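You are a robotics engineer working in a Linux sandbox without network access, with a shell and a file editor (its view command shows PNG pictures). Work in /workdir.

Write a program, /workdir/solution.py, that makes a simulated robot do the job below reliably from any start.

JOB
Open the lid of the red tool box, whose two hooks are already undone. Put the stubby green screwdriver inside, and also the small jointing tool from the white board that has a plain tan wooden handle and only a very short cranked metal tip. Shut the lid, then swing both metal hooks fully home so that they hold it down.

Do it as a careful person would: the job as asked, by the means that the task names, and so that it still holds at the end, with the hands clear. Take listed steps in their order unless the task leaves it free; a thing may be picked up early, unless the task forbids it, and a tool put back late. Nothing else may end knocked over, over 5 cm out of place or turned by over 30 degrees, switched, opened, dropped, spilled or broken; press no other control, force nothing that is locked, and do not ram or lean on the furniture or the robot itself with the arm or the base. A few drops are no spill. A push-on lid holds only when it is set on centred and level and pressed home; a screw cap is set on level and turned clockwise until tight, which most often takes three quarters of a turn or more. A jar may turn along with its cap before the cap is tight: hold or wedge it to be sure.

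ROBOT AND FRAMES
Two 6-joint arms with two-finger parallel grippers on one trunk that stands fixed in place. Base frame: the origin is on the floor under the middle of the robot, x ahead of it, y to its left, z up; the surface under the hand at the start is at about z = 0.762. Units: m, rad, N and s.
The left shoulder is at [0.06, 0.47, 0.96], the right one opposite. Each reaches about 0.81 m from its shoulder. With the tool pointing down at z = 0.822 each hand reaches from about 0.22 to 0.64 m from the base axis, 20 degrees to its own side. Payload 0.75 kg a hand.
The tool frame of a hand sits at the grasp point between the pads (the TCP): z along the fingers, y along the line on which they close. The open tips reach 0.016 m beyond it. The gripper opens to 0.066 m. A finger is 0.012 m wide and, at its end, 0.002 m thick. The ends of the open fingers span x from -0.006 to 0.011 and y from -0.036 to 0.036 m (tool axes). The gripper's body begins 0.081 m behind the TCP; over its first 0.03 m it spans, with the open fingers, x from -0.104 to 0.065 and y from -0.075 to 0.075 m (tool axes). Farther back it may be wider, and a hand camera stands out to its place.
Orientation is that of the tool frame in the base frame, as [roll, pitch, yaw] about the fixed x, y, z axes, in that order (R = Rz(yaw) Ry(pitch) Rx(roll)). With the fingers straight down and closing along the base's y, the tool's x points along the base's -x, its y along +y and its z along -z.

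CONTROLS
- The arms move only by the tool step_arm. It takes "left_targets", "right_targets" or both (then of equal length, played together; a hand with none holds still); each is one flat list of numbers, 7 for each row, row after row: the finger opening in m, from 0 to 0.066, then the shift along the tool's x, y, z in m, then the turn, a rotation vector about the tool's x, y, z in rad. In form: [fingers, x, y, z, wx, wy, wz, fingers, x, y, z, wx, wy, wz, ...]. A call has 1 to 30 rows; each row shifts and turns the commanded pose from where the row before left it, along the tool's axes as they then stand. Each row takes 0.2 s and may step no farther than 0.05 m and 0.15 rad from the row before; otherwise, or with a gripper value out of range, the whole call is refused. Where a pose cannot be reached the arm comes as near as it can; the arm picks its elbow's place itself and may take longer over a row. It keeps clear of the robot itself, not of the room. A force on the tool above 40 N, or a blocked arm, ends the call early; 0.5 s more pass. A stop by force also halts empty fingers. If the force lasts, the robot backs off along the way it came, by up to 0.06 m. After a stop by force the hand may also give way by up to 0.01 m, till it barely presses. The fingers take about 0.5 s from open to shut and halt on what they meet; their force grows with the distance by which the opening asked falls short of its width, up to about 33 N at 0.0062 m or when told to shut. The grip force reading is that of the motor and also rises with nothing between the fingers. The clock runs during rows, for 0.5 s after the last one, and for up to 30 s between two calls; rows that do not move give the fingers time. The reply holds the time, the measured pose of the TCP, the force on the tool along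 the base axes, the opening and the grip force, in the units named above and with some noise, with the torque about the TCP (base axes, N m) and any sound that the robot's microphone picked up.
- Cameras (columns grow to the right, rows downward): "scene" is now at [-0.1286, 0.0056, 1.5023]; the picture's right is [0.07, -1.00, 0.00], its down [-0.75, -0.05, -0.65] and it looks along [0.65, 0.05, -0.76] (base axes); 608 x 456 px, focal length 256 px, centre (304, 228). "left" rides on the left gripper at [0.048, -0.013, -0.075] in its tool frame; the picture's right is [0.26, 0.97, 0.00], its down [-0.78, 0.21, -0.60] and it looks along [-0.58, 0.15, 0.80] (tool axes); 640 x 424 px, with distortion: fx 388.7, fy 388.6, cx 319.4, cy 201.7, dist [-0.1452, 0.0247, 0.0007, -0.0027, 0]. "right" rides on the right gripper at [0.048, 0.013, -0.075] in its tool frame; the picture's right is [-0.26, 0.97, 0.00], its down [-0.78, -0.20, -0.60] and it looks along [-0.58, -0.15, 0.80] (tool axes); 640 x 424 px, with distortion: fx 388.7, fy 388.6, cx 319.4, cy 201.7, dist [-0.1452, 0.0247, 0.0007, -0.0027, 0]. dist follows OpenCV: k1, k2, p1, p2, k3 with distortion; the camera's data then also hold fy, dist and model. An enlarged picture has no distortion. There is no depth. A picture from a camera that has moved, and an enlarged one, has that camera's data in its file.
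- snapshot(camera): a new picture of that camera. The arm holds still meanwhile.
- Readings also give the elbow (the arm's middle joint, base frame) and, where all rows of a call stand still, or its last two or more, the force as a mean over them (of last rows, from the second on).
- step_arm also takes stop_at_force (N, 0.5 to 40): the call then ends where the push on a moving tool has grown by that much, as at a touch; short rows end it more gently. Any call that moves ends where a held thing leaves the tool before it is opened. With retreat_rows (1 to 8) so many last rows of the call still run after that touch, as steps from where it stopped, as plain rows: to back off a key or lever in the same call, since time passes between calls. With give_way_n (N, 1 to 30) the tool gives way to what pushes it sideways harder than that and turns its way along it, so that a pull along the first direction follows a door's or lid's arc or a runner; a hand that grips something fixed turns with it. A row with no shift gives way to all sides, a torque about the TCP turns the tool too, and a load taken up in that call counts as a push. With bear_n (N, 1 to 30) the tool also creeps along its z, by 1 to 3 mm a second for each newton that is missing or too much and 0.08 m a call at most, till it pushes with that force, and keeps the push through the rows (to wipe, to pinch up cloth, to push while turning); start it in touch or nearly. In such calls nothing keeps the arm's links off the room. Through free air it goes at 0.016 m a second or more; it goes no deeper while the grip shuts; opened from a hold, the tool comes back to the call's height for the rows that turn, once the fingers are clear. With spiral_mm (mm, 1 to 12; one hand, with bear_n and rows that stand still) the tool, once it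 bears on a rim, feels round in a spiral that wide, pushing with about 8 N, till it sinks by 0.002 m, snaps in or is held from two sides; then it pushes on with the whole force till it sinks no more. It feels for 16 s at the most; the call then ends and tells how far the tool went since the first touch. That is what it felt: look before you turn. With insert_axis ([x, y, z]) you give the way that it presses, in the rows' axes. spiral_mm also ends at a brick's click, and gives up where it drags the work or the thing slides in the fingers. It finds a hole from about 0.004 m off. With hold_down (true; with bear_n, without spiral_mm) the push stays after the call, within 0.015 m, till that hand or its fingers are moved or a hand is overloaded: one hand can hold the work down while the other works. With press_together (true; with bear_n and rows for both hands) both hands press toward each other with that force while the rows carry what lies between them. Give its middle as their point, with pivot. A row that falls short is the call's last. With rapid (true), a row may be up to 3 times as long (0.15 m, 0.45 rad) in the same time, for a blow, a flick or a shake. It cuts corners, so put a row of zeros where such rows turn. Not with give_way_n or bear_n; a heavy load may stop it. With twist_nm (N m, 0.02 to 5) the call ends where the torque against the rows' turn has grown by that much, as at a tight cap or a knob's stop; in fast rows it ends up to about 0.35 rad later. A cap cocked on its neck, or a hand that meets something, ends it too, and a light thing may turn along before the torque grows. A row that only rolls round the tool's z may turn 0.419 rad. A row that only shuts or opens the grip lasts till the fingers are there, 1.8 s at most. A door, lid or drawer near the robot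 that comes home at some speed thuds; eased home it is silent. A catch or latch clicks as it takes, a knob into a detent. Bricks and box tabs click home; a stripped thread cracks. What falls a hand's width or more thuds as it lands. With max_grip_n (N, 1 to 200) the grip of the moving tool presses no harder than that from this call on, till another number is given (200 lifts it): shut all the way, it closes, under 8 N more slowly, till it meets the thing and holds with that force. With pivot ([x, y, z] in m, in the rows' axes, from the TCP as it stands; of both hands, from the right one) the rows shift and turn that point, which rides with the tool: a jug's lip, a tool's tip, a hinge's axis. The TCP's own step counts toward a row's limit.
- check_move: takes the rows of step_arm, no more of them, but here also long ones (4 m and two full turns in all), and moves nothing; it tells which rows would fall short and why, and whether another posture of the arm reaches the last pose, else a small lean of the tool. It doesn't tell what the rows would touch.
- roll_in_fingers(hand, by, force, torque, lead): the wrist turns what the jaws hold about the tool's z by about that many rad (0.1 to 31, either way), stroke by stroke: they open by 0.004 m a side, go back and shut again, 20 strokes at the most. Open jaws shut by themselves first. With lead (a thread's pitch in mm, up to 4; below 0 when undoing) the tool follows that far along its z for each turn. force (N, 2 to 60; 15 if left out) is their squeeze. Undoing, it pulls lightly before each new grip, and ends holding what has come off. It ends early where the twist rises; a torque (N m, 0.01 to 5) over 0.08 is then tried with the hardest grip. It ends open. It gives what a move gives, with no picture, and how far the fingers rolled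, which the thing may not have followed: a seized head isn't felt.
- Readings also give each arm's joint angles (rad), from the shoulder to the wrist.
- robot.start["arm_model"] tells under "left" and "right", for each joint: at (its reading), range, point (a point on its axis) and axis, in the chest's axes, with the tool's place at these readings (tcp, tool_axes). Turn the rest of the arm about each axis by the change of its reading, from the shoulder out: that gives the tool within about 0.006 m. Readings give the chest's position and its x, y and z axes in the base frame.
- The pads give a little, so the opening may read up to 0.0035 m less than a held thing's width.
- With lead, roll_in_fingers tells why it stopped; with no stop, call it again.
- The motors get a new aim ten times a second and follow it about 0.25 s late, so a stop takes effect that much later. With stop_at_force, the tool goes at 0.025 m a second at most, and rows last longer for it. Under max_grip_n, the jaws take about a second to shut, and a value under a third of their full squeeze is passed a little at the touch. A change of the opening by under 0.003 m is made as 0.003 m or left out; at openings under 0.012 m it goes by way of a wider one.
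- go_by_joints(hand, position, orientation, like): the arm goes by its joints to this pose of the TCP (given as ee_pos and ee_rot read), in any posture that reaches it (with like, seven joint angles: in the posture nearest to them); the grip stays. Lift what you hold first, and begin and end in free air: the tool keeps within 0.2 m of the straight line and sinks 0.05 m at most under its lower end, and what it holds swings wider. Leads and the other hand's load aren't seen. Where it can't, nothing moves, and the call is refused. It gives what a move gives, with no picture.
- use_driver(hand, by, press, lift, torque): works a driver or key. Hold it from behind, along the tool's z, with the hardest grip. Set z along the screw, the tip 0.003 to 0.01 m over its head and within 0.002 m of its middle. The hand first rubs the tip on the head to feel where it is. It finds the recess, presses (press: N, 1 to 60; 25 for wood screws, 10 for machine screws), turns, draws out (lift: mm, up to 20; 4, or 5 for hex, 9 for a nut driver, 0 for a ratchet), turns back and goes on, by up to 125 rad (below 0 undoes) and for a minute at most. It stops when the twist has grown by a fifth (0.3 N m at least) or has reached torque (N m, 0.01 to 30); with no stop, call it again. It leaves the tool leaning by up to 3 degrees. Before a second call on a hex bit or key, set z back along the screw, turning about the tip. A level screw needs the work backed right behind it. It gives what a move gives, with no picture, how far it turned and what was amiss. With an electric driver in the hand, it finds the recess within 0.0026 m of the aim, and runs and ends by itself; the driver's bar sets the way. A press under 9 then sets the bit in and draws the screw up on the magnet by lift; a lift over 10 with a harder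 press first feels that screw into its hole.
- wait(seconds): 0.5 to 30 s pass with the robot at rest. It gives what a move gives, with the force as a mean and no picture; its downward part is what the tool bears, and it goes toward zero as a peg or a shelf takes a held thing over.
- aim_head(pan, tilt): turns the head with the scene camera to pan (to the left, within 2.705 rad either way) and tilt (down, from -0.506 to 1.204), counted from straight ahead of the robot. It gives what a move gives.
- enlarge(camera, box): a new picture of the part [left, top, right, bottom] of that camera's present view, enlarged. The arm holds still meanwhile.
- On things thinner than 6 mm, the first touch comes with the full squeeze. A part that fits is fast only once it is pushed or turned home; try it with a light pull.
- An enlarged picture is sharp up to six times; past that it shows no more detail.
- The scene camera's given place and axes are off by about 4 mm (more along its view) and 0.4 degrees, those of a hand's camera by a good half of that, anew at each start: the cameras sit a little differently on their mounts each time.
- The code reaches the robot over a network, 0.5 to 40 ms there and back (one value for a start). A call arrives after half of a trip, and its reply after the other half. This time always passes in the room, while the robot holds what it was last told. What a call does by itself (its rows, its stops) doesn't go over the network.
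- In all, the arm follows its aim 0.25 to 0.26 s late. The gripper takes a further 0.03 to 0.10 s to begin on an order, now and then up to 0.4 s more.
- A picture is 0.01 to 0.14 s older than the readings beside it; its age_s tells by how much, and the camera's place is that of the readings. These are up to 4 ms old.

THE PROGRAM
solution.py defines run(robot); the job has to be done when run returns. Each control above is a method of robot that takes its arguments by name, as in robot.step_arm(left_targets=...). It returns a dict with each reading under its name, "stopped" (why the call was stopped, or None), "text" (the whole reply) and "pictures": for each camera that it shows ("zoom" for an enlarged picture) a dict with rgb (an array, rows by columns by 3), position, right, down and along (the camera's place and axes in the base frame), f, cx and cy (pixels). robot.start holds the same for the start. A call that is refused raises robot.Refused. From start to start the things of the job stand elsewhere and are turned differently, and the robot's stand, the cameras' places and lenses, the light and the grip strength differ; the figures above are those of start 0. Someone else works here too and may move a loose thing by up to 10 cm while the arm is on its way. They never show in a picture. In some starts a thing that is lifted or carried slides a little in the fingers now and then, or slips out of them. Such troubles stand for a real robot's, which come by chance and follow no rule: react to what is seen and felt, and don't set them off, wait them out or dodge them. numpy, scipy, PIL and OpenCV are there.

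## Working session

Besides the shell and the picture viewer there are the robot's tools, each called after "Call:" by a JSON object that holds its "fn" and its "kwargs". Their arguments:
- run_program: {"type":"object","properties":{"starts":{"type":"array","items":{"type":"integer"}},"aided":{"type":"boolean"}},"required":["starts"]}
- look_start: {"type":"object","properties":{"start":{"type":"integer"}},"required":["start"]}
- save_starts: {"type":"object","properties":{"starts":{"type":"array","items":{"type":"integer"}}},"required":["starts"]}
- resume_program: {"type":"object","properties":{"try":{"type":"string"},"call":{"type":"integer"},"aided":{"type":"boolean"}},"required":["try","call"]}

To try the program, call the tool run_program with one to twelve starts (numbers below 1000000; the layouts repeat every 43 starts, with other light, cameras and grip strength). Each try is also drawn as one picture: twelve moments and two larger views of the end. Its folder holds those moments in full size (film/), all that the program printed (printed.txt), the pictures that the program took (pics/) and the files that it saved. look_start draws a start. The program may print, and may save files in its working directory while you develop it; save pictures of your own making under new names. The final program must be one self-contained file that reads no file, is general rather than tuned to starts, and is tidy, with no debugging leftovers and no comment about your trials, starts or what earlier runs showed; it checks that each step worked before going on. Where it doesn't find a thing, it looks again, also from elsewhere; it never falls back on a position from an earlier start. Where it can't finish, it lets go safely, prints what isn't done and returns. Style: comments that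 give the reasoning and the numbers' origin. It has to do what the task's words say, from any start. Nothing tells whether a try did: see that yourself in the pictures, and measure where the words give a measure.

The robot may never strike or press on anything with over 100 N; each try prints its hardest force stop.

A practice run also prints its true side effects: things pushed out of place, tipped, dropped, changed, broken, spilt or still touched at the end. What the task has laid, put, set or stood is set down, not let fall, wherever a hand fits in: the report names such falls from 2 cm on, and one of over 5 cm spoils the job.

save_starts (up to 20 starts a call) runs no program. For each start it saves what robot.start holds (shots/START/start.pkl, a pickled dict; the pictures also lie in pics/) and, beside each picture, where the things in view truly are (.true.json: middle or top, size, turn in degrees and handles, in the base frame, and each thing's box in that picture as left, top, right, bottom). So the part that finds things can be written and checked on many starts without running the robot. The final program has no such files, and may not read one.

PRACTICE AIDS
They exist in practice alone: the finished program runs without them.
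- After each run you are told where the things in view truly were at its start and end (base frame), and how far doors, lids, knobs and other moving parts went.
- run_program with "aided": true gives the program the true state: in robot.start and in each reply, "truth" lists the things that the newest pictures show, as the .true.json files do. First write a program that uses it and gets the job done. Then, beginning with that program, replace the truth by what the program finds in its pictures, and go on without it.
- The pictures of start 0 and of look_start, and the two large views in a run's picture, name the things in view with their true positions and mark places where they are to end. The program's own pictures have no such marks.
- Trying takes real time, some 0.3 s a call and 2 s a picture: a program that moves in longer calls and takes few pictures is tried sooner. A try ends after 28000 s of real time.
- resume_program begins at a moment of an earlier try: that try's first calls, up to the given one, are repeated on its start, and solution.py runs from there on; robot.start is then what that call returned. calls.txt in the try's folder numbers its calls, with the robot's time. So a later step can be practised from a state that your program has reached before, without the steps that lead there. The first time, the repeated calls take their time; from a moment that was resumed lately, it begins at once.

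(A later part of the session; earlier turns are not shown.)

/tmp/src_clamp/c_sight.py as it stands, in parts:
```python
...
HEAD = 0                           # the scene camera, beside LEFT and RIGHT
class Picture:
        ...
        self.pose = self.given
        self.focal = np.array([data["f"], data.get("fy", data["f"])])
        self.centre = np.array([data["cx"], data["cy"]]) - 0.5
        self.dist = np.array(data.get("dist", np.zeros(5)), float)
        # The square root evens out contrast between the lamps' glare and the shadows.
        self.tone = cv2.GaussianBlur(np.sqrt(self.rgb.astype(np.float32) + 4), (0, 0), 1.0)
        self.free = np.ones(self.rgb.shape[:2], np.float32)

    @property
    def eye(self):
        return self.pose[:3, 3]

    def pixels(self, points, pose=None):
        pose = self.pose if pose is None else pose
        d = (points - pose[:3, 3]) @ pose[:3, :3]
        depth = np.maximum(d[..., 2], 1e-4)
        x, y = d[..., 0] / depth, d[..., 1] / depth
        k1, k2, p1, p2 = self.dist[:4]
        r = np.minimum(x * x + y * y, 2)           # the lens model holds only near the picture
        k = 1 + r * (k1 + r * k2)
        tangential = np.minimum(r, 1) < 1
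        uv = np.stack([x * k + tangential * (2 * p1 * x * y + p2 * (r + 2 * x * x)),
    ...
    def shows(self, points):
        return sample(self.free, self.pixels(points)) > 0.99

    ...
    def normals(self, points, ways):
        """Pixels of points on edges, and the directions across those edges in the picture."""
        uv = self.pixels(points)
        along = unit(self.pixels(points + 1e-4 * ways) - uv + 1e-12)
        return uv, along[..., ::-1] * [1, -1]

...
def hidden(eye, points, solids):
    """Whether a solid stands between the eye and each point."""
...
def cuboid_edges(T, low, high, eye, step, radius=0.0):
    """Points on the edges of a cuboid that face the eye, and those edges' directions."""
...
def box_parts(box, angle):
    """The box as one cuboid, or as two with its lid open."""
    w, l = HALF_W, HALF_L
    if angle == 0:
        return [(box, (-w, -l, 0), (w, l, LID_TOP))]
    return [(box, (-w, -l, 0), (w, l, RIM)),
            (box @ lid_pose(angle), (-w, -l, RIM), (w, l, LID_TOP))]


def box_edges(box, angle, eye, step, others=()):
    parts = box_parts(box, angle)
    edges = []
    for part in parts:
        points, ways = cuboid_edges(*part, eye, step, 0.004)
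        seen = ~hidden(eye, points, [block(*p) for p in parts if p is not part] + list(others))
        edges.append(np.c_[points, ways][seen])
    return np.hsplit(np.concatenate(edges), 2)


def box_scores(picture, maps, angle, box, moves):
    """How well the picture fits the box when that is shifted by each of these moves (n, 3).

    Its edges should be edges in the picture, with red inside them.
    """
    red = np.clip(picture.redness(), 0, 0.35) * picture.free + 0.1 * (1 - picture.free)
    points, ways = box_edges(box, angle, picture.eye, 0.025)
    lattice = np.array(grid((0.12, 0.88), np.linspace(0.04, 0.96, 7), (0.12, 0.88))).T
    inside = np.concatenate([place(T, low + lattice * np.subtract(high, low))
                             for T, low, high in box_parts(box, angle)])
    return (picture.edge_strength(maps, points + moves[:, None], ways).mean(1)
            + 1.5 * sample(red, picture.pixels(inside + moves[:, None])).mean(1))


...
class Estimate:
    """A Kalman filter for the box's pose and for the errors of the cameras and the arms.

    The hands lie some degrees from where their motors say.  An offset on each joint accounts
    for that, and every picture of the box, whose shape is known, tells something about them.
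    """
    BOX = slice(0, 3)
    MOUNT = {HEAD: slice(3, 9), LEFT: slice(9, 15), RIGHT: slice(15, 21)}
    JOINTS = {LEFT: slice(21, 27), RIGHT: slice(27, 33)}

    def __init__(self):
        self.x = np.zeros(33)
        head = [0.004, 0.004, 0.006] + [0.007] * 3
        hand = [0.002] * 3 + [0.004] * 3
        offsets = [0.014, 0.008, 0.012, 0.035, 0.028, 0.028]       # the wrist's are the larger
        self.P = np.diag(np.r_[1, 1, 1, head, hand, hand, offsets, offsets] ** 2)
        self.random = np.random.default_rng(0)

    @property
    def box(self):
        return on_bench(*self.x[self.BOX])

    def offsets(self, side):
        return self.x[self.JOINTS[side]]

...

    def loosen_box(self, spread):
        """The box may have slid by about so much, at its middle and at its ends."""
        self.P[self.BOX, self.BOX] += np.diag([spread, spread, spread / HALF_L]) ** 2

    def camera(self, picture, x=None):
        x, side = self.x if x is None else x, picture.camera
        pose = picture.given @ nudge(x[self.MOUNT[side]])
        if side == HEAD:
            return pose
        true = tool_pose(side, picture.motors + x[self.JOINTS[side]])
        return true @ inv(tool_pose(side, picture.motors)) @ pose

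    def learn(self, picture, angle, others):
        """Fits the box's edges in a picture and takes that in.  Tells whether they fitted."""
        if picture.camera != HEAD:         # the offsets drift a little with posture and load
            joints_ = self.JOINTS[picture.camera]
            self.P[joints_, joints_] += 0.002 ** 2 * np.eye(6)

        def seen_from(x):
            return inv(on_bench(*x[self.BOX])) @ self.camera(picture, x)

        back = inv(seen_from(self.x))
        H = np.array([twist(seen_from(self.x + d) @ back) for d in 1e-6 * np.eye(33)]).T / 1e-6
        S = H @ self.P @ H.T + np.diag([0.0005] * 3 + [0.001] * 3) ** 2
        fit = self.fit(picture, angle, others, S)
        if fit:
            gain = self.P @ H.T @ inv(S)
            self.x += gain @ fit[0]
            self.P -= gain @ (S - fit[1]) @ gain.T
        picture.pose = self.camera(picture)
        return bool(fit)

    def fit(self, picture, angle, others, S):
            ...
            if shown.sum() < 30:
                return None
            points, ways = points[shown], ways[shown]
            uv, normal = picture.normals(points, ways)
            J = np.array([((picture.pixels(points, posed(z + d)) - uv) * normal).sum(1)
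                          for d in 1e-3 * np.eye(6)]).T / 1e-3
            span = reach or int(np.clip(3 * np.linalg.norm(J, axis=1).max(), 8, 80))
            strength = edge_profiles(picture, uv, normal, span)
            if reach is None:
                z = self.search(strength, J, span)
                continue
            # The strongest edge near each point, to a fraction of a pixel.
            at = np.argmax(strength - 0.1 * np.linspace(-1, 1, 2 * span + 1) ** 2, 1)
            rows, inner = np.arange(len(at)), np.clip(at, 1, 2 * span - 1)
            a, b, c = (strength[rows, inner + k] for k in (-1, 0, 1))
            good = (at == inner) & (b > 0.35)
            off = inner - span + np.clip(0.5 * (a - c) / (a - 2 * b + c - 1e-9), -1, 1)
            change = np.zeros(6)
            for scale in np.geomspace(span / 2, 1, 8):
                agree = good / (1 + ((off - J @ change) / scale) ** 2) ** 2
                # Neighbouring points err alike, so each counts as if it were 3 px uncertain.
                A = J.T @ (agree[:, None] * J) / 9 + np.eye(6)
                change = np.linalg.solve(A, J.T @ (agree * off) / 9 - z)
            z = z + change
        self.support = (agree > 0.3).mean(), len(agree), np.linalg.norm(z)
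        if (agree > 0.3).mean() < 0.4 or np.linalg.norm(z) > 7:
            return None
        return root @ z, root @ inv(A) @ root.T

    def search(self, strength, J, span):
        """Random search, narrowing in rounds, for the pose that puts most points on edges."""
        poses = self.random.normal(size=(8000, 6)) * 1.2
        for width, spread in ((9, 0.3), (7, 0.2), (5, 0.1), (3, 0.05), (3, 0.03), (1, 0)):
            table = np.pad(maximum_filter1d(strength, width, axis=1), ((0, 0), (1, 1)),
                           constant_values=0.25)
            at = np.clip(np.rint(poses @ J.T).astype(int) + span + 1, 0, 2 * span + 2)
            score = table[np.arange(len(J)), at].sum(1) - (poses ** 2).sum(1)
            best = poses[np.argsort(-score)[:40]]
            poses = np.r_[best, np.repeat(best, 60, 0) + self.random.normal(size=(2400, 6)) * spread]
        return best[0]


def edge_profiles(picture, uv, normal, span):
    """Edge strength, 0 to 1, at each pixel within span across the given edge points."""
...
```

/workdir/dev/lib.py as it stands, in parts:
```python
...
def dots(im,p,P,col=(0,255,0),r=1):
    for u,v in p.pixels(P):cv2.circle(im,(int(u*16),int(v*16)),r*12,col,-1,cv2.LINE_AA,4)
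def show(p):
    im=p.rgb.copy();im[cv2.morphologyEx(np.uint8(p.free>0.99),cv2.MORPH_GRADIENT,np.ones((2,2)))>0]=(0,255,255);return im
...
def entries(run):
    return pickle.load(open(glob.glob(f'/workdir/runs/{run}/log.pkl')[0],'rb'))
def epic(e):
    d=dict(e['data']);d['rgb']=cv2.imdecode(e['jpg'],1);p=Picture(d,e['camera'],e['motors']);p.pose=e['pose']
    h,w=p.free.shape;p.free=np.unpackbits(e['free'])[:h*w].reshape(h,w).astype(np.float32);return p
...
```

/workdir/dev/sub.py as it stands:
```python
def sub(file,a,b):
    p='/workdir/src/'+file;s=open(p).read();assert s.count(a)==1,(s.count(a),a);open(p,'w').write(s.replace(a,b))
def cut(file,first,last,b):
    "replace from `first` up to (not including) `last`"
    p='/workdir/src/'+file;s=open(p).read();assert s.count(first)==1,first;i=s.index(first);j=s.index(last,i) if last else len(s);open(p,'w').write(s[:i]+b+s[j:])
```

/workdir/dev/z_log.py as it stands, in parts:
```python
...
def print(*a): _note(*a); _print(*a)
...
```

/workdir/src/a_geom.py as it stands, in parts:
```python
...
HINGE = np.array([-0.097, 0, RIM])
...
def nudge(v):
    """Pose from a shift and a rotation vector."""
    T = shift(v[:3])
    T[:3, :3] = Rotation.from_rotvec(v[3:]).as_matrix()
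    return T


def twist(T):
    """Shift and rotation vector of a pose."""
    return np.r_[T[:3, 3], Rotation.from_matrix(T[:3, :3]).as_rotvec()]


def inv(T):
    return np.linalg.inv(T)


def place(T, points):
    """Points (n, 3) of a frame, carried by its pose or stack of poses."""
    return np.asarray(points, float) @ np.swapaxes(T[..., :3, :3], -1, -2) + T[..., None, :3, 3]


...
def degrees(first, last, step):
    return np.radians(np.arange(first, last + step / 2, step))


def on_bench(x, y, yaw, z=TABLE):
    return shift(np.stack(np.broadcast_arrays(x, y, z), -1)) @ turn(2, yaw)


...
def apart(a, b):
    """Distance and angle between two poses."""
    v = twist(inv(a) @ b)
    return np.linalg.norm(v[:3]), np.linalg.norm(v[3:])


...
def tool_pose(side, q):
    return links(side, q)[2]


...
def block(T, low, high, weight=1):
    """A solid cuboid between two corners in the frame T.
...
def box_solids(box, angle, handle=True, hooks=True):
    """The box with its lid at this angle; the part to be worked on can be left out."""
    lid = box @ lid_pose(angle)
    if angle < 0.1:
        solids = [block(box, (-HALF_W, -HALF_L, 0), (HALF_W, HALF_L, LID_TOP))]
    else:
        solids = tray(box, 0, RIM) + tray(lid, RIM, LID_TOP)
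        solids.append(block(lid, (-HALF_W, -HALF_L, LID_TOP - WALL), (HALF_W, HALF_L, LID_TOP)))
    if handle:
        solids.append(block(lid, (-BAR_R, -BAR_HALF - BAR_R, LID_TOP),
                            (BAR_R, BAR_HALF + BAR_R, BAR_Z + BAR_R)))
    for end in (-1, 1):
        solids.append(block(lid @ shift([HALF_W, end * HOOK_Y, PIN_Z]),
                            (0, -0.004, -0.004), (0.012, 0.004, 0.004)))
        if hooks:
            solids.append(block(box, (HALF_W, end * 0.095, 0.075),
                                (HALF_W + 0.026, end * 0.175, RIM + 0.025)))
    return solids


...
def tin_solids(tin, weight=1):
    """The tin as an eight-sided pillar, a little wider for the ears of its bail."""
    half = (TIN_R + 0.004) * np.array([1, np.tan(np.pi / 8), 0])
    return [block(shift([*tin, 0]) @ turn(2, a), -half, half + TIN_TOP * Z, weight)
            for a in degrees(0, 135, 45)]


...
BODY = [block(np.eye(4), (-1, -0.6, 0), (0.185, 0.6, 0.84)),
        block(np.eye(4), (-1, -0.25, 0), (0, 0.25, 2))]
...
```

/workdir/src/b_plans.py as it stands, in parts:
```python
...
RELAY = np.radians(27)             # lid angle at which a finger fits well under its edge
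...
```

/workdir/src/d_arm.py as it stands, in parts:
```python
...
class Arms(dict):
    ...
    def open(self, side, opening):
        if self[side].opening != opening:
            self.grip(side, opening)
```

```bash
cd /workdir/dev; cp -r ../src /tmp/src_bak_028; python - <<'E'
from sub import *
# lid angle in the filter
sub('c_sight.py','''    if angle == 0:
        return [(box''','''    if angle < 0.1:
        return [(box''')
cut('c_sight.py','def box_edges(','def box_scores(','''def box_edges(box, angle, eye, step, others=()):
    """Points on the box's edges in sight, the edges' directions, and how far each point would
    move for a radian more of the lid's angle."""
    parts = box_parts(box, angle)
    edges = []
    for swings, part in enumerate(parts):
        points, ways = cuboid_edges(*part, eye, step, 0.004)
        seen = ~hidden(eye, points, [block(*p) for p in parts if p is not part] + list(others))
        swing = swings * np.cross(points - place(box, [HINGE]), box[:3, 1])
        edges.append(np.c_[points, ways, swing][seen])
    return np.hsplit(np.concatenate(edges), 3)


''')
sub('c_sight.py','points, ways = box_edges(box, angle, picture.eye, 0.025)','points, ways, _ = box_edges(box, angle, picture.eye, 0.025)')
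sub('c_sight.py','''    """A Kalman filter for the box's pose and for the errors of the cameras and the arms.
''','''    """A Kalman filter for the box's pose, the errors of cameras and arms, and the lid's angle.
''')
sub('c_sight.py','''RIGHT: slice(27, 33)}

    def __init__(self):
        self.x = np.zeros(33)''','''RIGHT: slice(27, 33)}
    LID = 33

    def __init__(self):
        self.x = np.zeros(34)''')
sub('c_sight.py','head, hand, hand, offsets, offsets] ** 2)','head, hand, hand, offsets, offsets, 0] ** 2)')
sub('c_sight.py','''    def offsets(self, side):
''','''    @property
    def lid(self):
        return self.x[self.LID]

    def offsets(self, side):
''')
sub('c_sight.py','''    def loosen_box(self, spread):''','''    def set_lid(self, angle, spread=0):
        self.x[self.LID] = angle
        self.P[self.LID] = self.P[:, self.LID] = 0
        self.P[self.LID, self.LID] = spread ** 2

    def loosen_box(self, spread):''')
cut('c_sight.py','    def learn(self, picture, angle, others):','            if reach is None:','''    def learn(self, picture, others):
        """Fits the box's edges in a picture and takes that in.  Tells whether they fitted."""
        if picture.camera != HEAD:         # the offsets drift a little with posture and load
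            joints_ = self.JOINTS[picture.camera]
            self.P[joints_, joints_] += 0.002 ** 2 * np.eye(6)

        def seen_from(x):
            return inv(on_bench(*x[self.BOX])) @ self.camera(picture, x)

        back = inv(seen_from(self.x))
        H = np.array([[*twist(seen_from(self.x + d) @ back), d[self.LID]]
                      for d in 1e-6 * np.eye(len(self.x))]).T / 1e-6
        S = H @ self.P @ H.T + np.diag([0.0005] * 3 + [0.001] * 4) ** 2
        fit = self.fit(picture, others, S)
        if fit:
            gain = self.P @ H.T @ inv(S)
            self.x += gain @ fit[0]
            self.P -= gain @ (S - fit[1]) @ gain.T
        picture.pose = self.camera(picture)
        return bool(fit)

    def fit(self, picture, others, S):
        """How the camera's pose in the box's frame and the lid's angle differ from what is
        expected, and the covariance of that, from the prior one S."""
        box, given, root = self.box, self.camera(picture), np.linalg.cholesky(S)

        def posed(z):                      # z counts in standard deviations
            return box @ nudge(root[:6] @ z) @ inv(box) @ given

        z = np.zeros(7)
        for reach in (None, 10, 4, 3):
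            picture.pose = posed(z)
            step = 4 * max(np.linalg.norm(picture.eye - box[:3, 3]) - 0.1, 0.15) / picture.focal[0]
            edges = box_edges(box, self.lid + root[6] @ z, picture.eye, step, others)
            shown = picture.shows(edges[0])
            if shown.sum() < 30:
                return None
            points, ways, swing = (part[shown] for part in edges)
            uv, normal = picture.normals(points, ways)
            J = np.array([((picture.pixels(points + root[6] @ d * swing, posed(z + d)) - uv)
                           * normal).sum(1) for d in 1e-3 * np.eye(7)]).T / 1e-3
            span = reach or int(np.clip(3 * np.linalg.norm(J, axis=1).max(), 8, 80))
            strength = edge_profiles(picture, uv, normal, span)
''')
sub('c_sight.py','change = np.zeros(6)','change = np.zeros(7)')
sub('c_sight.py','/ 9 + np.eye(6)','/ 9 + np.eye(7)')
sub('c_sight.py','size=(8000, 6)','size=(8000, 7)')
sub('c_sight.py','poses = np.r_[best, np.repeat(best, 60, 0) + self.random.normal(size=(2400, 6)) * spread]','poses = np.r_[best, self.random.normal(np.repeat(best, 60, 0), spread)]')
E
cat > r1.py <<'E'
# relay pictures, refitted with the lid's angle free
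from lib import *
sp=float(sys.argv[1]);rows=[]
def est(e):
    E=Estimate();n=len(e['x']);E.x[:n]=e['x'];E.P[:n,:n]=e['P'];return E
for d in sorted(glob.glob('/workdir/runs/02[1-9]_*/log.pkl')+glob.glob('/workdir/runs/019_*/log.pkl')):
    try:L=pickle.load(open(d,'rb'))
    except: continue
    for i,e in enumerate(L):
        if abs(e['lid']-RELAY)<1e-6 and 'tool box' in e['truth'] and e['what'].startswith(('take','open','shut_lid')):
            E=est(e);E.set_lid(RELAY,0.05);E.loosen_box(sp);p=epic(e);E.support=(0,0,0);t=e['truth']
            b0=(E.box[:2,3]-t['tool box']['centre'][:2])*1000
            ok=E.learn(p,BODY[:1]+tin_solids(e['tin']))
            print(d[14:-8],e['call'],e['camera'],ok,np.round(E.support,2),'before',b0.round(),'after',((E.box[:2,3]-t['tool box']['centre'][:2])*1000).round(),'yaw',round((np.degrees(E.x[2])-t['tool box']['yaw'])%180-90,1),'lid',round(np.degrees(E.lid),1),t['tool box lid']['now'])
E
OMP_NUM_THREADS=1 python r1.py 0.008 | sed 's/  */ /g'
```

```text
019_start106 63 1 True [ 0.49 549. 2.28] before [11. -2.] after [-2. -2.] yaw 0.3 lid 22.8 23.4
019_start106 135 1 True [ 0.79 58. 0.56] before [ 2. -3.] after [ 4. -2.] yaw -0.2 lid 25.9 26.0
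019_start88 39 -1 True [ 0.81 346. 1.72] before [-8. -0.] after [-10. 3.] yaw -0.8 lid 23.9 25.1
019_start88 195 1 True [ 0.88 51. 0.48] before [ 0. -2.] after [-2. 1.] yaw -0.0 lid 26.5 25.7
019_start90 77 1 True [ 0.49 555. 2.59] before [ 8. -7.] after [ 9. -6.] yaw -0.6 lid 22.9 24.2
019_start90 154 1 True [ 0.92 64. 0.6 ] before [ 3. -5.] after [ 5. -8.] yaw 0.5 lid 25.9 26.5
019_start92 88 -1 True [ 0.77 462. 1.18] before [9. 1.] after [ 4. -2.] yaw 0.3 lid 27.8 28.3
019_start92 159 1 True [ 0.94 83. 0.79] before [5. 1.] after [10. -1.] yaw -0.0 lid 26.7 26.7
019_start96 63 1 True [ 0.56 552. 1.46] before [ 3. -5.] after [ 1. -5.] yaw 0.4 lid 24.8 26.2
019_start96 137 -1 True [ 0.89 76. 0.36] before [ 3. -3.] after [ 3. -4.] yaw 0.5 lid 26.3 25.8
019_start99 79 1 True [ 0.58 583. 2.98] before [10. 2.] after [-2. -0.] yaw 1.2 lid 22.7 23.8
019_start99 152 -1 True [ 0.9 42. 0.87] before [3. 1.] after [3. 1.] yaw 0.4 lid 24.9 25.8
022_start133 60 1 True [ 0.79 371. 3.41] before [5. 2.] after [2. 3.] yaw 1.3 lid 25.9 26.3
022_start133 136 -1 True [ 0.81 106. 0.98] before [3. 3.] after [3. 5.] yaw 1.4 lid 25.1 25.9
022_start135 119 1 True [ 0.99 79. 0.34] before [8. 0.] after [9. 0.] yaw 0.2 lid 26.9 26.7
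022_start139 60 1 True [ 0.79 436. 2.05] before [ 3. -4.] after [-1. -4.] yaw 0.1 lid 26.0 27.3
022_start139 130 -1 True [ 0.88 78. 0.33] before [ 2. -3.] after [ 3. -4.] yaw 0.3 lid 26.1 26.1
022_start152 77 1 True [ 0.58 536. 2.76] before [ 3. -8.] after [-4. 1.] yaw -0.3 lid 22.4 23.1
022_start152 153 -1 True [ 0.94 34. 0.18] before [ 1. -4.] after [ 1. -3.] yaw 0.6 lid 26.6 25.8
025_start133 42 1 True [ 0.5 555. 3.29] before [ 9. -0.] after [6. 4.] yaw 0.5 lid 24.1 24.5
025_start133 140 -1 True [ 0.92 105. 0.9 ] before [4. 1.] after [4. 3.] yaw 0.6 lid 25.2 25.5
025_start135 129 1 True [ 0.91 65. 0.28] before [ 7. -0.] after [ 8. -1.] yaw 0.6 lid 26.5 26.5
025_start154 137 -1 True [ 0.87 107. 0.71] before [ 5. -3.] after [ 5. -5.] yaw -0.3 lid 25.5 25.7
026_start139 133 -1 True [ 0.89 61. 0.64] before [ 3. -3.] after [ 2. -1.] yaw 0.5 lid 25.5 26.0
026_start152 40 1 True [ 0.52 542. 2.95] before [ 4. -8.] after [-1. -1.] yaw -0.1 lid 22.5 23.8
026_start152 41 0 True [ 0.75 452. 1.21] before [ 4. -8.] after [ 1. -1.] yaw -0.0 lid 24.8 23.8
026_start152 137 -1 True [ 0.95 39. 0.38] before [4. 0.] after [3. 1.] yaw 0.6 lid 26.4 26.3
027_start173 42 -1 True [ 0.41 362. 2.76] before [-1. 2.] after [ 12. -11.] yaw -1.1 lid 28.2 28.7
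027_start173 43 0 True [ 0.55 452. 0.8 ] before [-1. 2.] after [-2. 4.] yaw -0.2 lid 29.0 28.7
027_start173 338 -1 True [ 0.85 34. 0.8 ] before [ -4. -47.] after [ -1. -47.] yaw 1.7 lid 27.4 30.0
027_start173 339 0 True [ 0.47 463. 0.77] before [ -4. -47.] after [ -6. -45.] yaw 0.0 lid 29.0 30.0
027_start173 384 -1 True [ 0.81 94. 0.96] before [1. 5.] after [2. 1.] yaw 0.4 lid 25.2 28.6
027_start174 41 -1 True [ 0.62 507. 2.58] before [-11. 2.] after [-17. -0.] yaw -0.6 lid 23.8 23.1
027_start174 42 0 True [ 0.75 448. 2.23] before [-11. 2.] after [-2. -1.] yaw -0.5 lid 22.6 23.4
027_start174 60 -1 True [ 0.85 342. 1.77] before [-11. 2.] after [-9. 1.] yaw -0.5 lid 24.6 25.8
027_start174 135 1 True [ 0.44 61. 1.3 ] before [12. -5.] after [ 4. -0.] yaw -3.6 lid 28.2 29.7
027_start174 136 0 True [ 0.61 409. 2.55] before [12. -5.] after [-2. 1.] yaw 0.1 lid 28.4 29.7
027_start175 59 1 True [ 0.81 346. 1.43] before [2. 1.] after [10. 5.] yaw 0.2 lid 27.3 27.6
027_start175 134 -1 True [ 0.68 114. 2.64] before [25. 11.] after [20. 13.] yaw -1.7 lid 27.1 28.1
027_start175 135 0 True [ 0.76 394. 2.46] before [25. 11.] after [10. 5.] yaw 0.6 lid 27.2 28.1
027_start177 40 1 True [ 0.83 292. 1.02] before [ 0. -1.] after [-1. 4.] yaw 1.2 lid 25.5 25.6
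027_start177 117 -1 True [ 1. 42. 1.28] before [ 1. -3.] after [ 2. -3.] yaw -0.2 lid 24.7 25.5
027_start179 43 1 True [ 0.81 329. 2.61] before [-4. -1.] after [9. 9.] yaw 0.9 lid 24.7 24.8
027_start179 118 -1 True [ 0.96 47. 0.78] before [9. 1.] after [8. 1.] yaw 0.8 lid 26.4 24.7
027_start180 42 1 True [ 0.78 309. 1.35] before [-1. 2.] after [-4. 6.] yaw 1.3 lid 26.0 26.6
027_start180 118 -1 True [ 0.92 153. 0.98] before [ 4. -1.] after [5. 3.] yaw 0.7 lid 25.1 25.5
027_start182 130 -1 True [ 0.91 76. 0.83] before [ 5. -5.] after [ 2. -8.] yaw 0.1 lid 25.9 25.1
```

```bash
cd /workdir/dev; cat > r2.py <<'E'
from lib import *
def est(e):
    E=Estimate();n=len(e['x']);E.x[:n]=e['x'];E.P[:n,:n]=e['P'];return E
ims=[]
for run,call in (('027_start173',42),('026_start152',40),('027_start179',43),('027_start174',135)):
    e=[e for e in entries(run) if e['call']==call][0]
    E=est(e);E.set_lid(RELAY,0.05);E.loosen_box(0.008);p=epic(e);p.pose=E.camera(p);im=show(p);o=BODY[:1]+tin_solids(e['tin'])
    dots(im,p,box_edges(E.box,E.lid,p.eye,0.008,o)[0],(255,255,0))
    print(E.learn(p,o),E.support,np.sqrt(np.diag(E.P))[E.JOINTS[e['camera']]],E.offsets(e['camera']),e['x'][E.JOINTS[e['camera']]])
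    dots(im,p,box_edges(E.box,E.lid,p.eye,0.008,o)[0]);ims.append(im)
cv2.imwrite('/workdir/view/a.png',np.vstack([np.hstack(ims[:2]),np.hstack(ims[2:])])[...,::-1])
E
OMP_NUM_THREADS=1 python r2.py
```

```text
True (np.float64(0.4143646408839779), 362, np.float64(2.758875546699567)) [0.004 0.006 0.009 0.003 0.007 0.007] [-0.001  0.004 -0.006  0.007 -0.017 -0.036] [ 0.002  0.001 -0.001  0.001 -0.021 -0.027]
True (np.float64(0.518450184501845), 542, np.float64(2.9507887970188924)) [0.005 0.006 0.008 0.003 0.006 0.006] [-0.016  0.006 -0.013  0.032  0.014 -0.036] [-0.013  0.004 -0.009  0.024  0.003 -0.038]
True (np.float64(0.8085106382978723), 329, np.float64(2.606194151249966)) [0.005 0.006 0.006 0.006 0.007 0.007] [ 0.015 -0.001 -0.004 -0.005 -0.052 -0.075] [ 0.025 -0.001 -0.01  -0.01  -0.049 -0.053]
True (np.float64(0.4426229508196721), 61, np.float64(1.2950812702255203)) [0.004 0.006 0.01  0.006 0.007 0.007] [ 0.026  0.004 -0.003 -0.073 -0.007 -0.085] [ 0.027  0.004 -0.003 -0.073 -0.007 -0.085]
```

View /workdir/view/a.png

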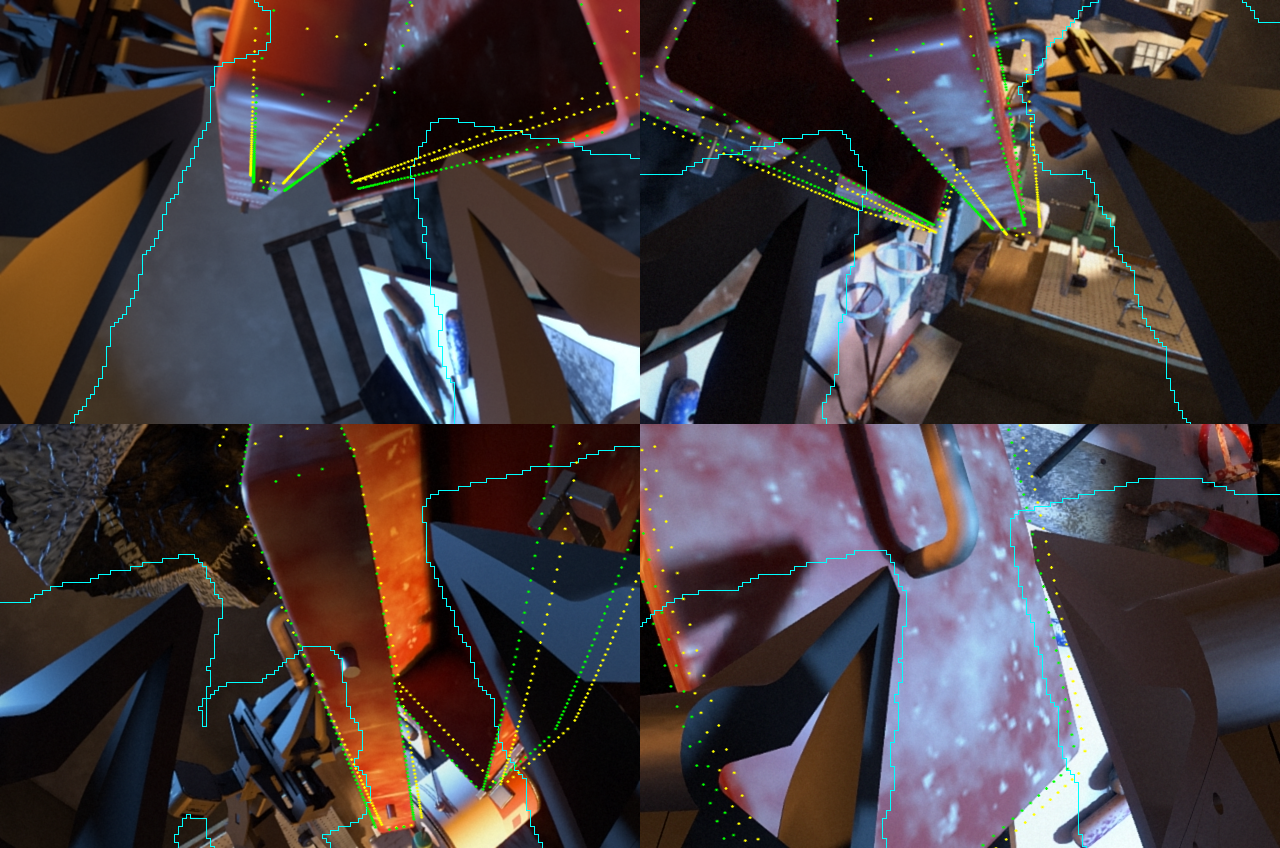

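```bash
cd /workdir/dev; cat > r3.py <<'E'
# refit every hand picture with a wide prior; keep the camera's orientation error
from lib import *
def est(e):
    E=Estimate();n=len(e['x']);E.x[:n]=e['x'];E.P[:n,:n]=e['P'];return E
out=[]
runs=sorted(glob.glob('/workdir/runs/02[1-9]_*/log.pkl')+glob.glob('/workdir/runs/019_*/log.pkl'))
for d in runs[int(sys.argv[1])::2]:
    try:L=pickle.load(open(d,'rb'))
    except: continue
    for i,e in enumerate(L):
        if not e['camera'] or 'tool box' not in e['truth'] or e['tin'] is None: continue
        t=e['truth'];E=est(e)
        if np.linalg.norm(E.box[:2,3]-t['tool box']['centre'][:2])>0.015 or t['tool box']['centre'][2]>0.8235: continue
        relay=abs(e['lid']-RELAY)<1e-6;res=[]
        for wide in (0,1):
            E=est(e);E.set_lid(np.radians(t['tool box lid']['now']) if relay else e['lid'],0.01*relay);J=E.JOINTS[e['camera']]
            if relay:E.loosen_box(0.004)
            E.P[J,J]+=wide*np.diag([0.004,0.004,0.006,0.02,0.02,0.02])**2
            p=epic(e);E.support=(0,0,0);ok=E.learn(p,BODY[:1]+tin_solids(e['tin']))
            res.append((ok,E.support,p.pose,E.offsets(e['camera']).copy(),np.sqrt(np.diag(E.P))[J]))
        out.append(dict(run=d[14:-8],call=e['call'],side=e['camera'],motors=e['motors'],what=e['what'],prior=e['x'][J],res=res,held=bool(e['held'])))
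pickle.dump(out,open('/tmp/r3_%s.pkl'%sys.argv[1],'wb'))
E
export OMP_NUM_THREADS=1; time (python r3.py 0 & python r3.py 1; wait)
cat > r4.py <<'E'
from lib import *
D=pickle.load(open('/tmp/r3_0.pkl','rb'))+pickle.load(open('/tmp/r3_1.pkl','rb'))
print(len(D))
for d in D:
    (o0,s0,p0,_,_),(o1,s1,p1,_,_)=d['res'];a=apart(p0,p1)
    if abs(s1[0]-s0[0])>0.1 and s1[1]>60: print(d['run'],d['call'],d['what'][:9],np.round(s0,2),np.round(s1,2),round(a[0]*1000),np.degrees(a[1]).round(1))
E
python r4.py | sed 's/  */ /g' | head -60
```

```text
872
019_start106 79 pick scre [ 0.68 228. 1.1 ] [ 0.56 222. 0.59] 1 0.4
019_start90 9 calibrate [ 0.58 281. 3.81] [ 0.74 280. 2.51] 5 0.7
019_start90 93 pick scre [ 0.46 217. 2.33] [ 0.66 200. 2.59] 4 1.7
019_start90 95 pick scre [ 0.49 154. 0.41] [ 0.67 139. 1.07] 2 1.3
019_start90 147 shut_lid [ 0.65 300. 2.78] [ 0.83 300. 2.77] 3 0.4
019_start90 169 shut_hook [ 0.64 162. 0.94] [ 0.75 157. 0.91] 1 1.1
019_start90 183 shut_hook [ 0.39 206. 1.22] [ 0.72 89. 2.13] 5 2.0
019_start96 63 take_hand [ 0.76 438. 2.58] [ 0.64 553. 2.11] 1 0.4
019_start96 88 put [ 0.64 76. 2.19] [ 0.78 74. 0.94] 4 0.5
019_start96 97 put [ 0.73 156. 1.62] [ 0.62 154. 1.08] 3 0.4
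019_start96 123 put [ 0.72 117. 0.55] [ 0.94 117. 0.65] 2 0.6
019_start96 159 hook_angl [ 0.68 308. 2. ] [ 0.85 308. 1.31] 1 1.0
022_start135 81 put [ 0.81 183. 0.87] [ 0.68 185. 0.97] 1 0.9
022_start135 98 put [ 0.55 91. 1.49] [ 0.73 92. 0.84] 2 0.6
022_start150 12 calibrate [ 0.6 289. 4.67] [ 0.39 289. 3.72] 13 4.8
022_start150 14 calibrate [ 0.69 171. 2.59] [ 0.8 171. 1.94] 3 0.4
022_start154 28 find join [ 0.63 90. 0.48] [ 0.78 87. 0.84] 3 0.5
022_start154 141 put [ 0.63 170. 1.36] [ 0.74 170. 1.14] 1 0.4
024_start150 12 calibrate [ 0.56 287. 4.67] [ 0.39 287. 3.74] 13 4.8
024_start150 14 calibrate [ 0.69 169. 2.43] [ 0.82 170. 1.86] 4 0.6
025_start133 61 slide_box [ 0.76 66. 1.37] [ 0.94 66. 0.82] 1 1.0
025_start133 98 put [ 0.6 141. 1.16] [ 0.8 142. 0.9] 2 1.0
025_start150 12 calibrate [ 0.64 291. 4.7 ] [ 0.39 290. 3.71] 13 4.8
025_start150 14 calibrate [ 0.69 170. 2.6 ] [ 0.84 170. 1.91] 3 0.4
025_start150 51 slide_box [ 0.49 113. 0.48] [ 0.73 117. 1.26] 2 1.5
026_start139 7 calibrate [ 0.94 189. 3.01] [ 0.84 194. 1.99] 4 1.2
026_start152 14 calibrate [ 0.69 195. 2.24] [ 0.85 195. 1.83] 2 0.6
026_start152 61 slide_box [ 0.97 143. 1.62] [ 0.83 142. 1.55] 1 2.0
026_start152 170 hook_angl [ 0.74 197. 1.41] [ 0.6 182. 1.24] 2 0.3
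027_start173 9 calibrate [ 0.41 244. 1.56] [ 0.53 241. 2.1 ] 6 2.1
027_start173 42 take_hand [ 0.37 354. 3.11] [ 0.93 388. 5.13] 6 4.6
027_start173 412 shut_hook [ 0.3 99. 2.49] [ 0.85 202. 3.36] 10 4.1
027_start175 126 shut_lid [ 0.5 205. 2.13] [ 0.77 201. 2.07] 4 0.7
027_start179 105 put [ 0.55 173. 0.87] [ 0.69 175. 0.85] 1 0.6
027_start182 20 find scre [ 0.55 66. 0.17] [ 0.85 68. 0.87] 2 0.9
027_start182 150 hook_angl [ 0.71 295. 1.59] [ 0.81 294. 1.47] 1 1.0
027_start182 156 shut_hook [ 0.61 500. 1.72] [ 0.72 508. 2.09] 6 1.0
019_start88 106 find join [ 0.52 92. 0.18] [ 0.62 93. 0.28] 1 0.2
019_start88 110 find join [ 0.5 200. 1.03] [ 0.64 199. 0.69] 1 0.4
019_start88 138 find join [ 0.41 324. 3.23] [ 0.66 321. 2.34] 2 1.1
019_start88 141 find join [ 0.79 70. 0.24] [ 0.9 69. 0.35] 0 0.3
019_start88 148 find join [ 0.53 136. 2.79] [ 0.8 138. 1.39] 2 0.7
019_start88 177 find join [ 0.61 198. 0.48] [ 0.5 199. 0.86] 2 1.0
019_start92 103 pick scre [ 0.66 277. 1.46] [ 0.77 276. 1.65] 3 0.3
019_start92 105 pick scre [ 0.69 284. 0.94] [ 0.85 284. 1.46] 3 0.4
019_start99 14 calibrate [ 0.72 219. 1.55] [ 0.85 219. 1.16] 1 0.4
019_start99 113 put [ 0.58 79. 0.74] [ 0.76 72. 0.37] 1 0.5
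019_start99 181 shut_hook [ 0.64 209. 1.57] [ 0.41 218. 1.62] 2 1.3
021_start43 9 calibrate [ 0.49 283. 1.2 ] [ 0.27 287. 2.73] 2 0.4
021_start43 14 calibrate [ 0.6 224. 1.55] [ 0.75 223. 1.86] 4 0.6
021_start77 14 calibrate [ 0.54 150. 2.3 ] [ 0.69 150. 1.99] 2 0.9
022_start133 60 take_hand [ 0.77 373. 3.57] [ 0.89 380. 3.05] 2 2.2
022_start133 149 shut_hook [ 0.61 337. 1.57] [ 0.71 333. 1.27] 1 0.4
022_start139 7 calibrate [ 0.81 190. 2.19] [ 0.92 192. 2.79] 3 1.1
022_start139 152 hook_angl [ 0.74 253. 1.26] [ 0.87 255. 1.3 ] 2 0.8
022_start152 96 pick scre [ 0.49 158. 0.57] [ 0.6 154. 1.13] 2 1.0
022_start152 113 put [ 0.66 128. 1.62] [ 0.53 128. 1.34] 3 1.5
022_start152 145 shut_lid [ 0.61 300. 1.7 ] [ 0.78 296. 1.97] 4 0.6
024_start133 14 calibrate [ 0.68 155. 2.78] [ 0.81 155. 2.5 ] 1 0.4
real	0m53.010s
user	1m31.009s
sys	0m1.059s
```

```bash
cd /workdir/dev; cat > r5.py <<'E'
from lib import *
D=pickle.load(open('/tmp/r3_0.pkl','rb'))+pickle.load(open('/tmp/r3_1.pkl','rb'))
for run,side in (('027_start173',-1),('025_start150',1),('027_start179',1)):
  print(run)
  for d in D:
    if d['run']==run and d['side']==side:
        o1,s1,p1,off,sd=d['res'][1];T=tool_pose(side,d['motors'])
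        if s1[0]>0.55 and s1[1]>120 or d['what']=='calibrate': print(d['call'],d['what'][:7],np.round(s1,1)[:2],'q',np.degrees(d['motors']).round().astype(int),'g',(-T[2,:3]).round(1),'off',np.degrees(off).round(1))
E
python r5.py | sed 's/  */ /g'
```

```text
027_start173
7 calibra [ 0.6 325. ] q [55 22 66 32 92 20] g [-0.2 0.5 0.8] off [ 0.3 0.1 -0.3 0.1 -1.2 -1.5]
9 calibra [ 0.5 241. ] q [ 71 25 61 10 54 115] g [-0.4 0.5 0.8] off [ 0.7 -0.1 -0.5 -0. -1.9 -2.9]
42 take_ha [ 0.9 388. ] q [ 25 48 52 70 99 -33] g [0.3 0.9 0.3] off [ 0.6 -0.1 -0.2 -4.1 -0.9 -2.8]
412 shut_ho [ 0.8 202. ] q [ 24 52 64 82 73 -32] g [0.1 1. 0.2] off [ 1.3 -0.1 0.2 -3.7 -0. -2.4]
025_start150
12 calibra [ 0.4 290. ] q [ 19 -15 110 17 98 -12] g [-0.1 -0.3 0.9] off [0. 0. 0. 0. 0. 0.]
14 calibra [ 0.8 170. ] q [41 11 75 25 96 83] g [-0.4 -0. 0.9] off [-0.2 0.2 -0.3 -3. 1.5 -3. ]
027_start179
12 calibra [ 0.4 366. ] q [ 34 -3 98 16 99 -17] g [-0.2 -0.3 0.9] off [-0. -0. -0. -0. -0. -0.]
15 calibra [ 0.8 233. ] q [56 14 72 19 85 89] g [-0.3 -0.2 0.9] off [ 1.3 -0.1 -0.5 -0.6 -2.9 -3.2]
43 take_ha [ 0.8 328. ] q [ 83 -25 147 -71 70 33] g [0.1 0.9 0.4] off [ 1.2 -0.1 -0.2 -0.2 -2.6 -4.3]
105 put [ 0.7 175. ] q [ 36 4 109 17 32 144] g [-0.6 -0.1 0.8] off [ 0.5 -0.2 -0.2 -0.7 -2.5 -4.9]
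110 shut_li [ 0.7 334. ] q [ 20 17 63 3 86 -61] g [0.2 0.2 1. ] off [ 0.6 -0.4 -0.2 -1.2 -2.3 -4.2]
144 shut_ho [ 0.9 196. ] q [ 76 -24 149 -52 45 126] g [ 0.6 -0.3 0.8] off [ 0.5 -0.5 -0.1 -0.6 -2.5 -4.8]
```

```bash
cd /workdir/dev; cat > r2.py <<'E'
from lib import *
def est(e):
    E=Estimate();n=len(e['x']);E.x[:n]=e['x'];E.P[:n,:n]=e['P'];return E
ims=[]
for run,call in eval(sys.argv[1]):
    e=[e for e in entries(run) if e['call']==call][0]
    E=est(e);E.set_lid(e['lid'],0.05*(0<e['lid']<1));p=epic(e);p.pose=E.camera(p);im=show(p);o=BODY[:1]+tin_solids(e['tin'])
    dots(im,p,box_edges(E.box,E.lid,p.eye,0.008,o)[0],(255,255,0))
    print(E.learn(p,o),np.round(E.support,2),np.degrees(E.offsets(e['camera'])).round(1))
    dots(im,p,box_edges(E.box,E.lid,p.eye,0.008,o)[0]);ims.append(im)
cv2.imwrite('/workdir/view/a.png',np.vstack([np.hstack(ims[:2]),np.hstack(ims[2:])])[...,::-1])
E
OMP_NUM_THREADS=1 python r2.py "(('027_start173',7),('027_start173',9),('025_start150',12),('027_start179',12))"; grep -h -A5 calibrate ../runs/02[5-7]*/notes.txt | grep learn | awk '{printf "%s %s | ", $4, $6}' | cut -c1-1500
```

```text
True [  0.63 325.     1.79] [ 0.4  0.1 -0.3  0.1 -1.1 -1.4]
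True [  0.41 244.     1.56] [ 0.7  0.1 -0.1  0.1 -1.4 -1.3]
True [  0.64 291.     4.7 ] [-0.   0.7 -0.1 -3.7  0.4 -3.5]
False [  0.38 362.     1.48] [-0. -0. -0. -0. -0. -0.]
True 0.75 | True 0.83 | True 0.76 | True 0.71 | True 0.73 | True 0.84 | True 0.92 | True 0.84 | True 0.84 | True 0.8 | True 0.64 | True 0.71 | True 0.84 | True 0.92 | True 0.84 | True 0.87 | True 0.93 | True 0.54 | True 0.7 | True 0.74 | True 0.85 | True 0.8 | False 0.39 | True 0.94 | True 0.85 | True 0.85 | True 0.65 | True 0.64 | True 0.69 | True 0.81 | True 0.54 | True 0.75 | True 0.64 | True 0.63 | True 0.41 | True 0.78 | True 0.76 | True 0.74 | True 0.75 | True 0.82 | True 0.67 | True 0.66 | True 0.68 | True 0.86 | True 0.62 | True 0.7 | True 0.52 | True 0.73 | True 0.77 | True 0.82 | True 0.79 | False 0.38 | True 0.9 | True 0.78 | True 0.76 | True 0.89 | True 0.76 | True 0.72 | True 0.84 | True 0.52 | True 0.76 | True 0.81 | True 0.92 | True 0.79 | False 0.35 | True 0.97 | True 0.84 | 
```

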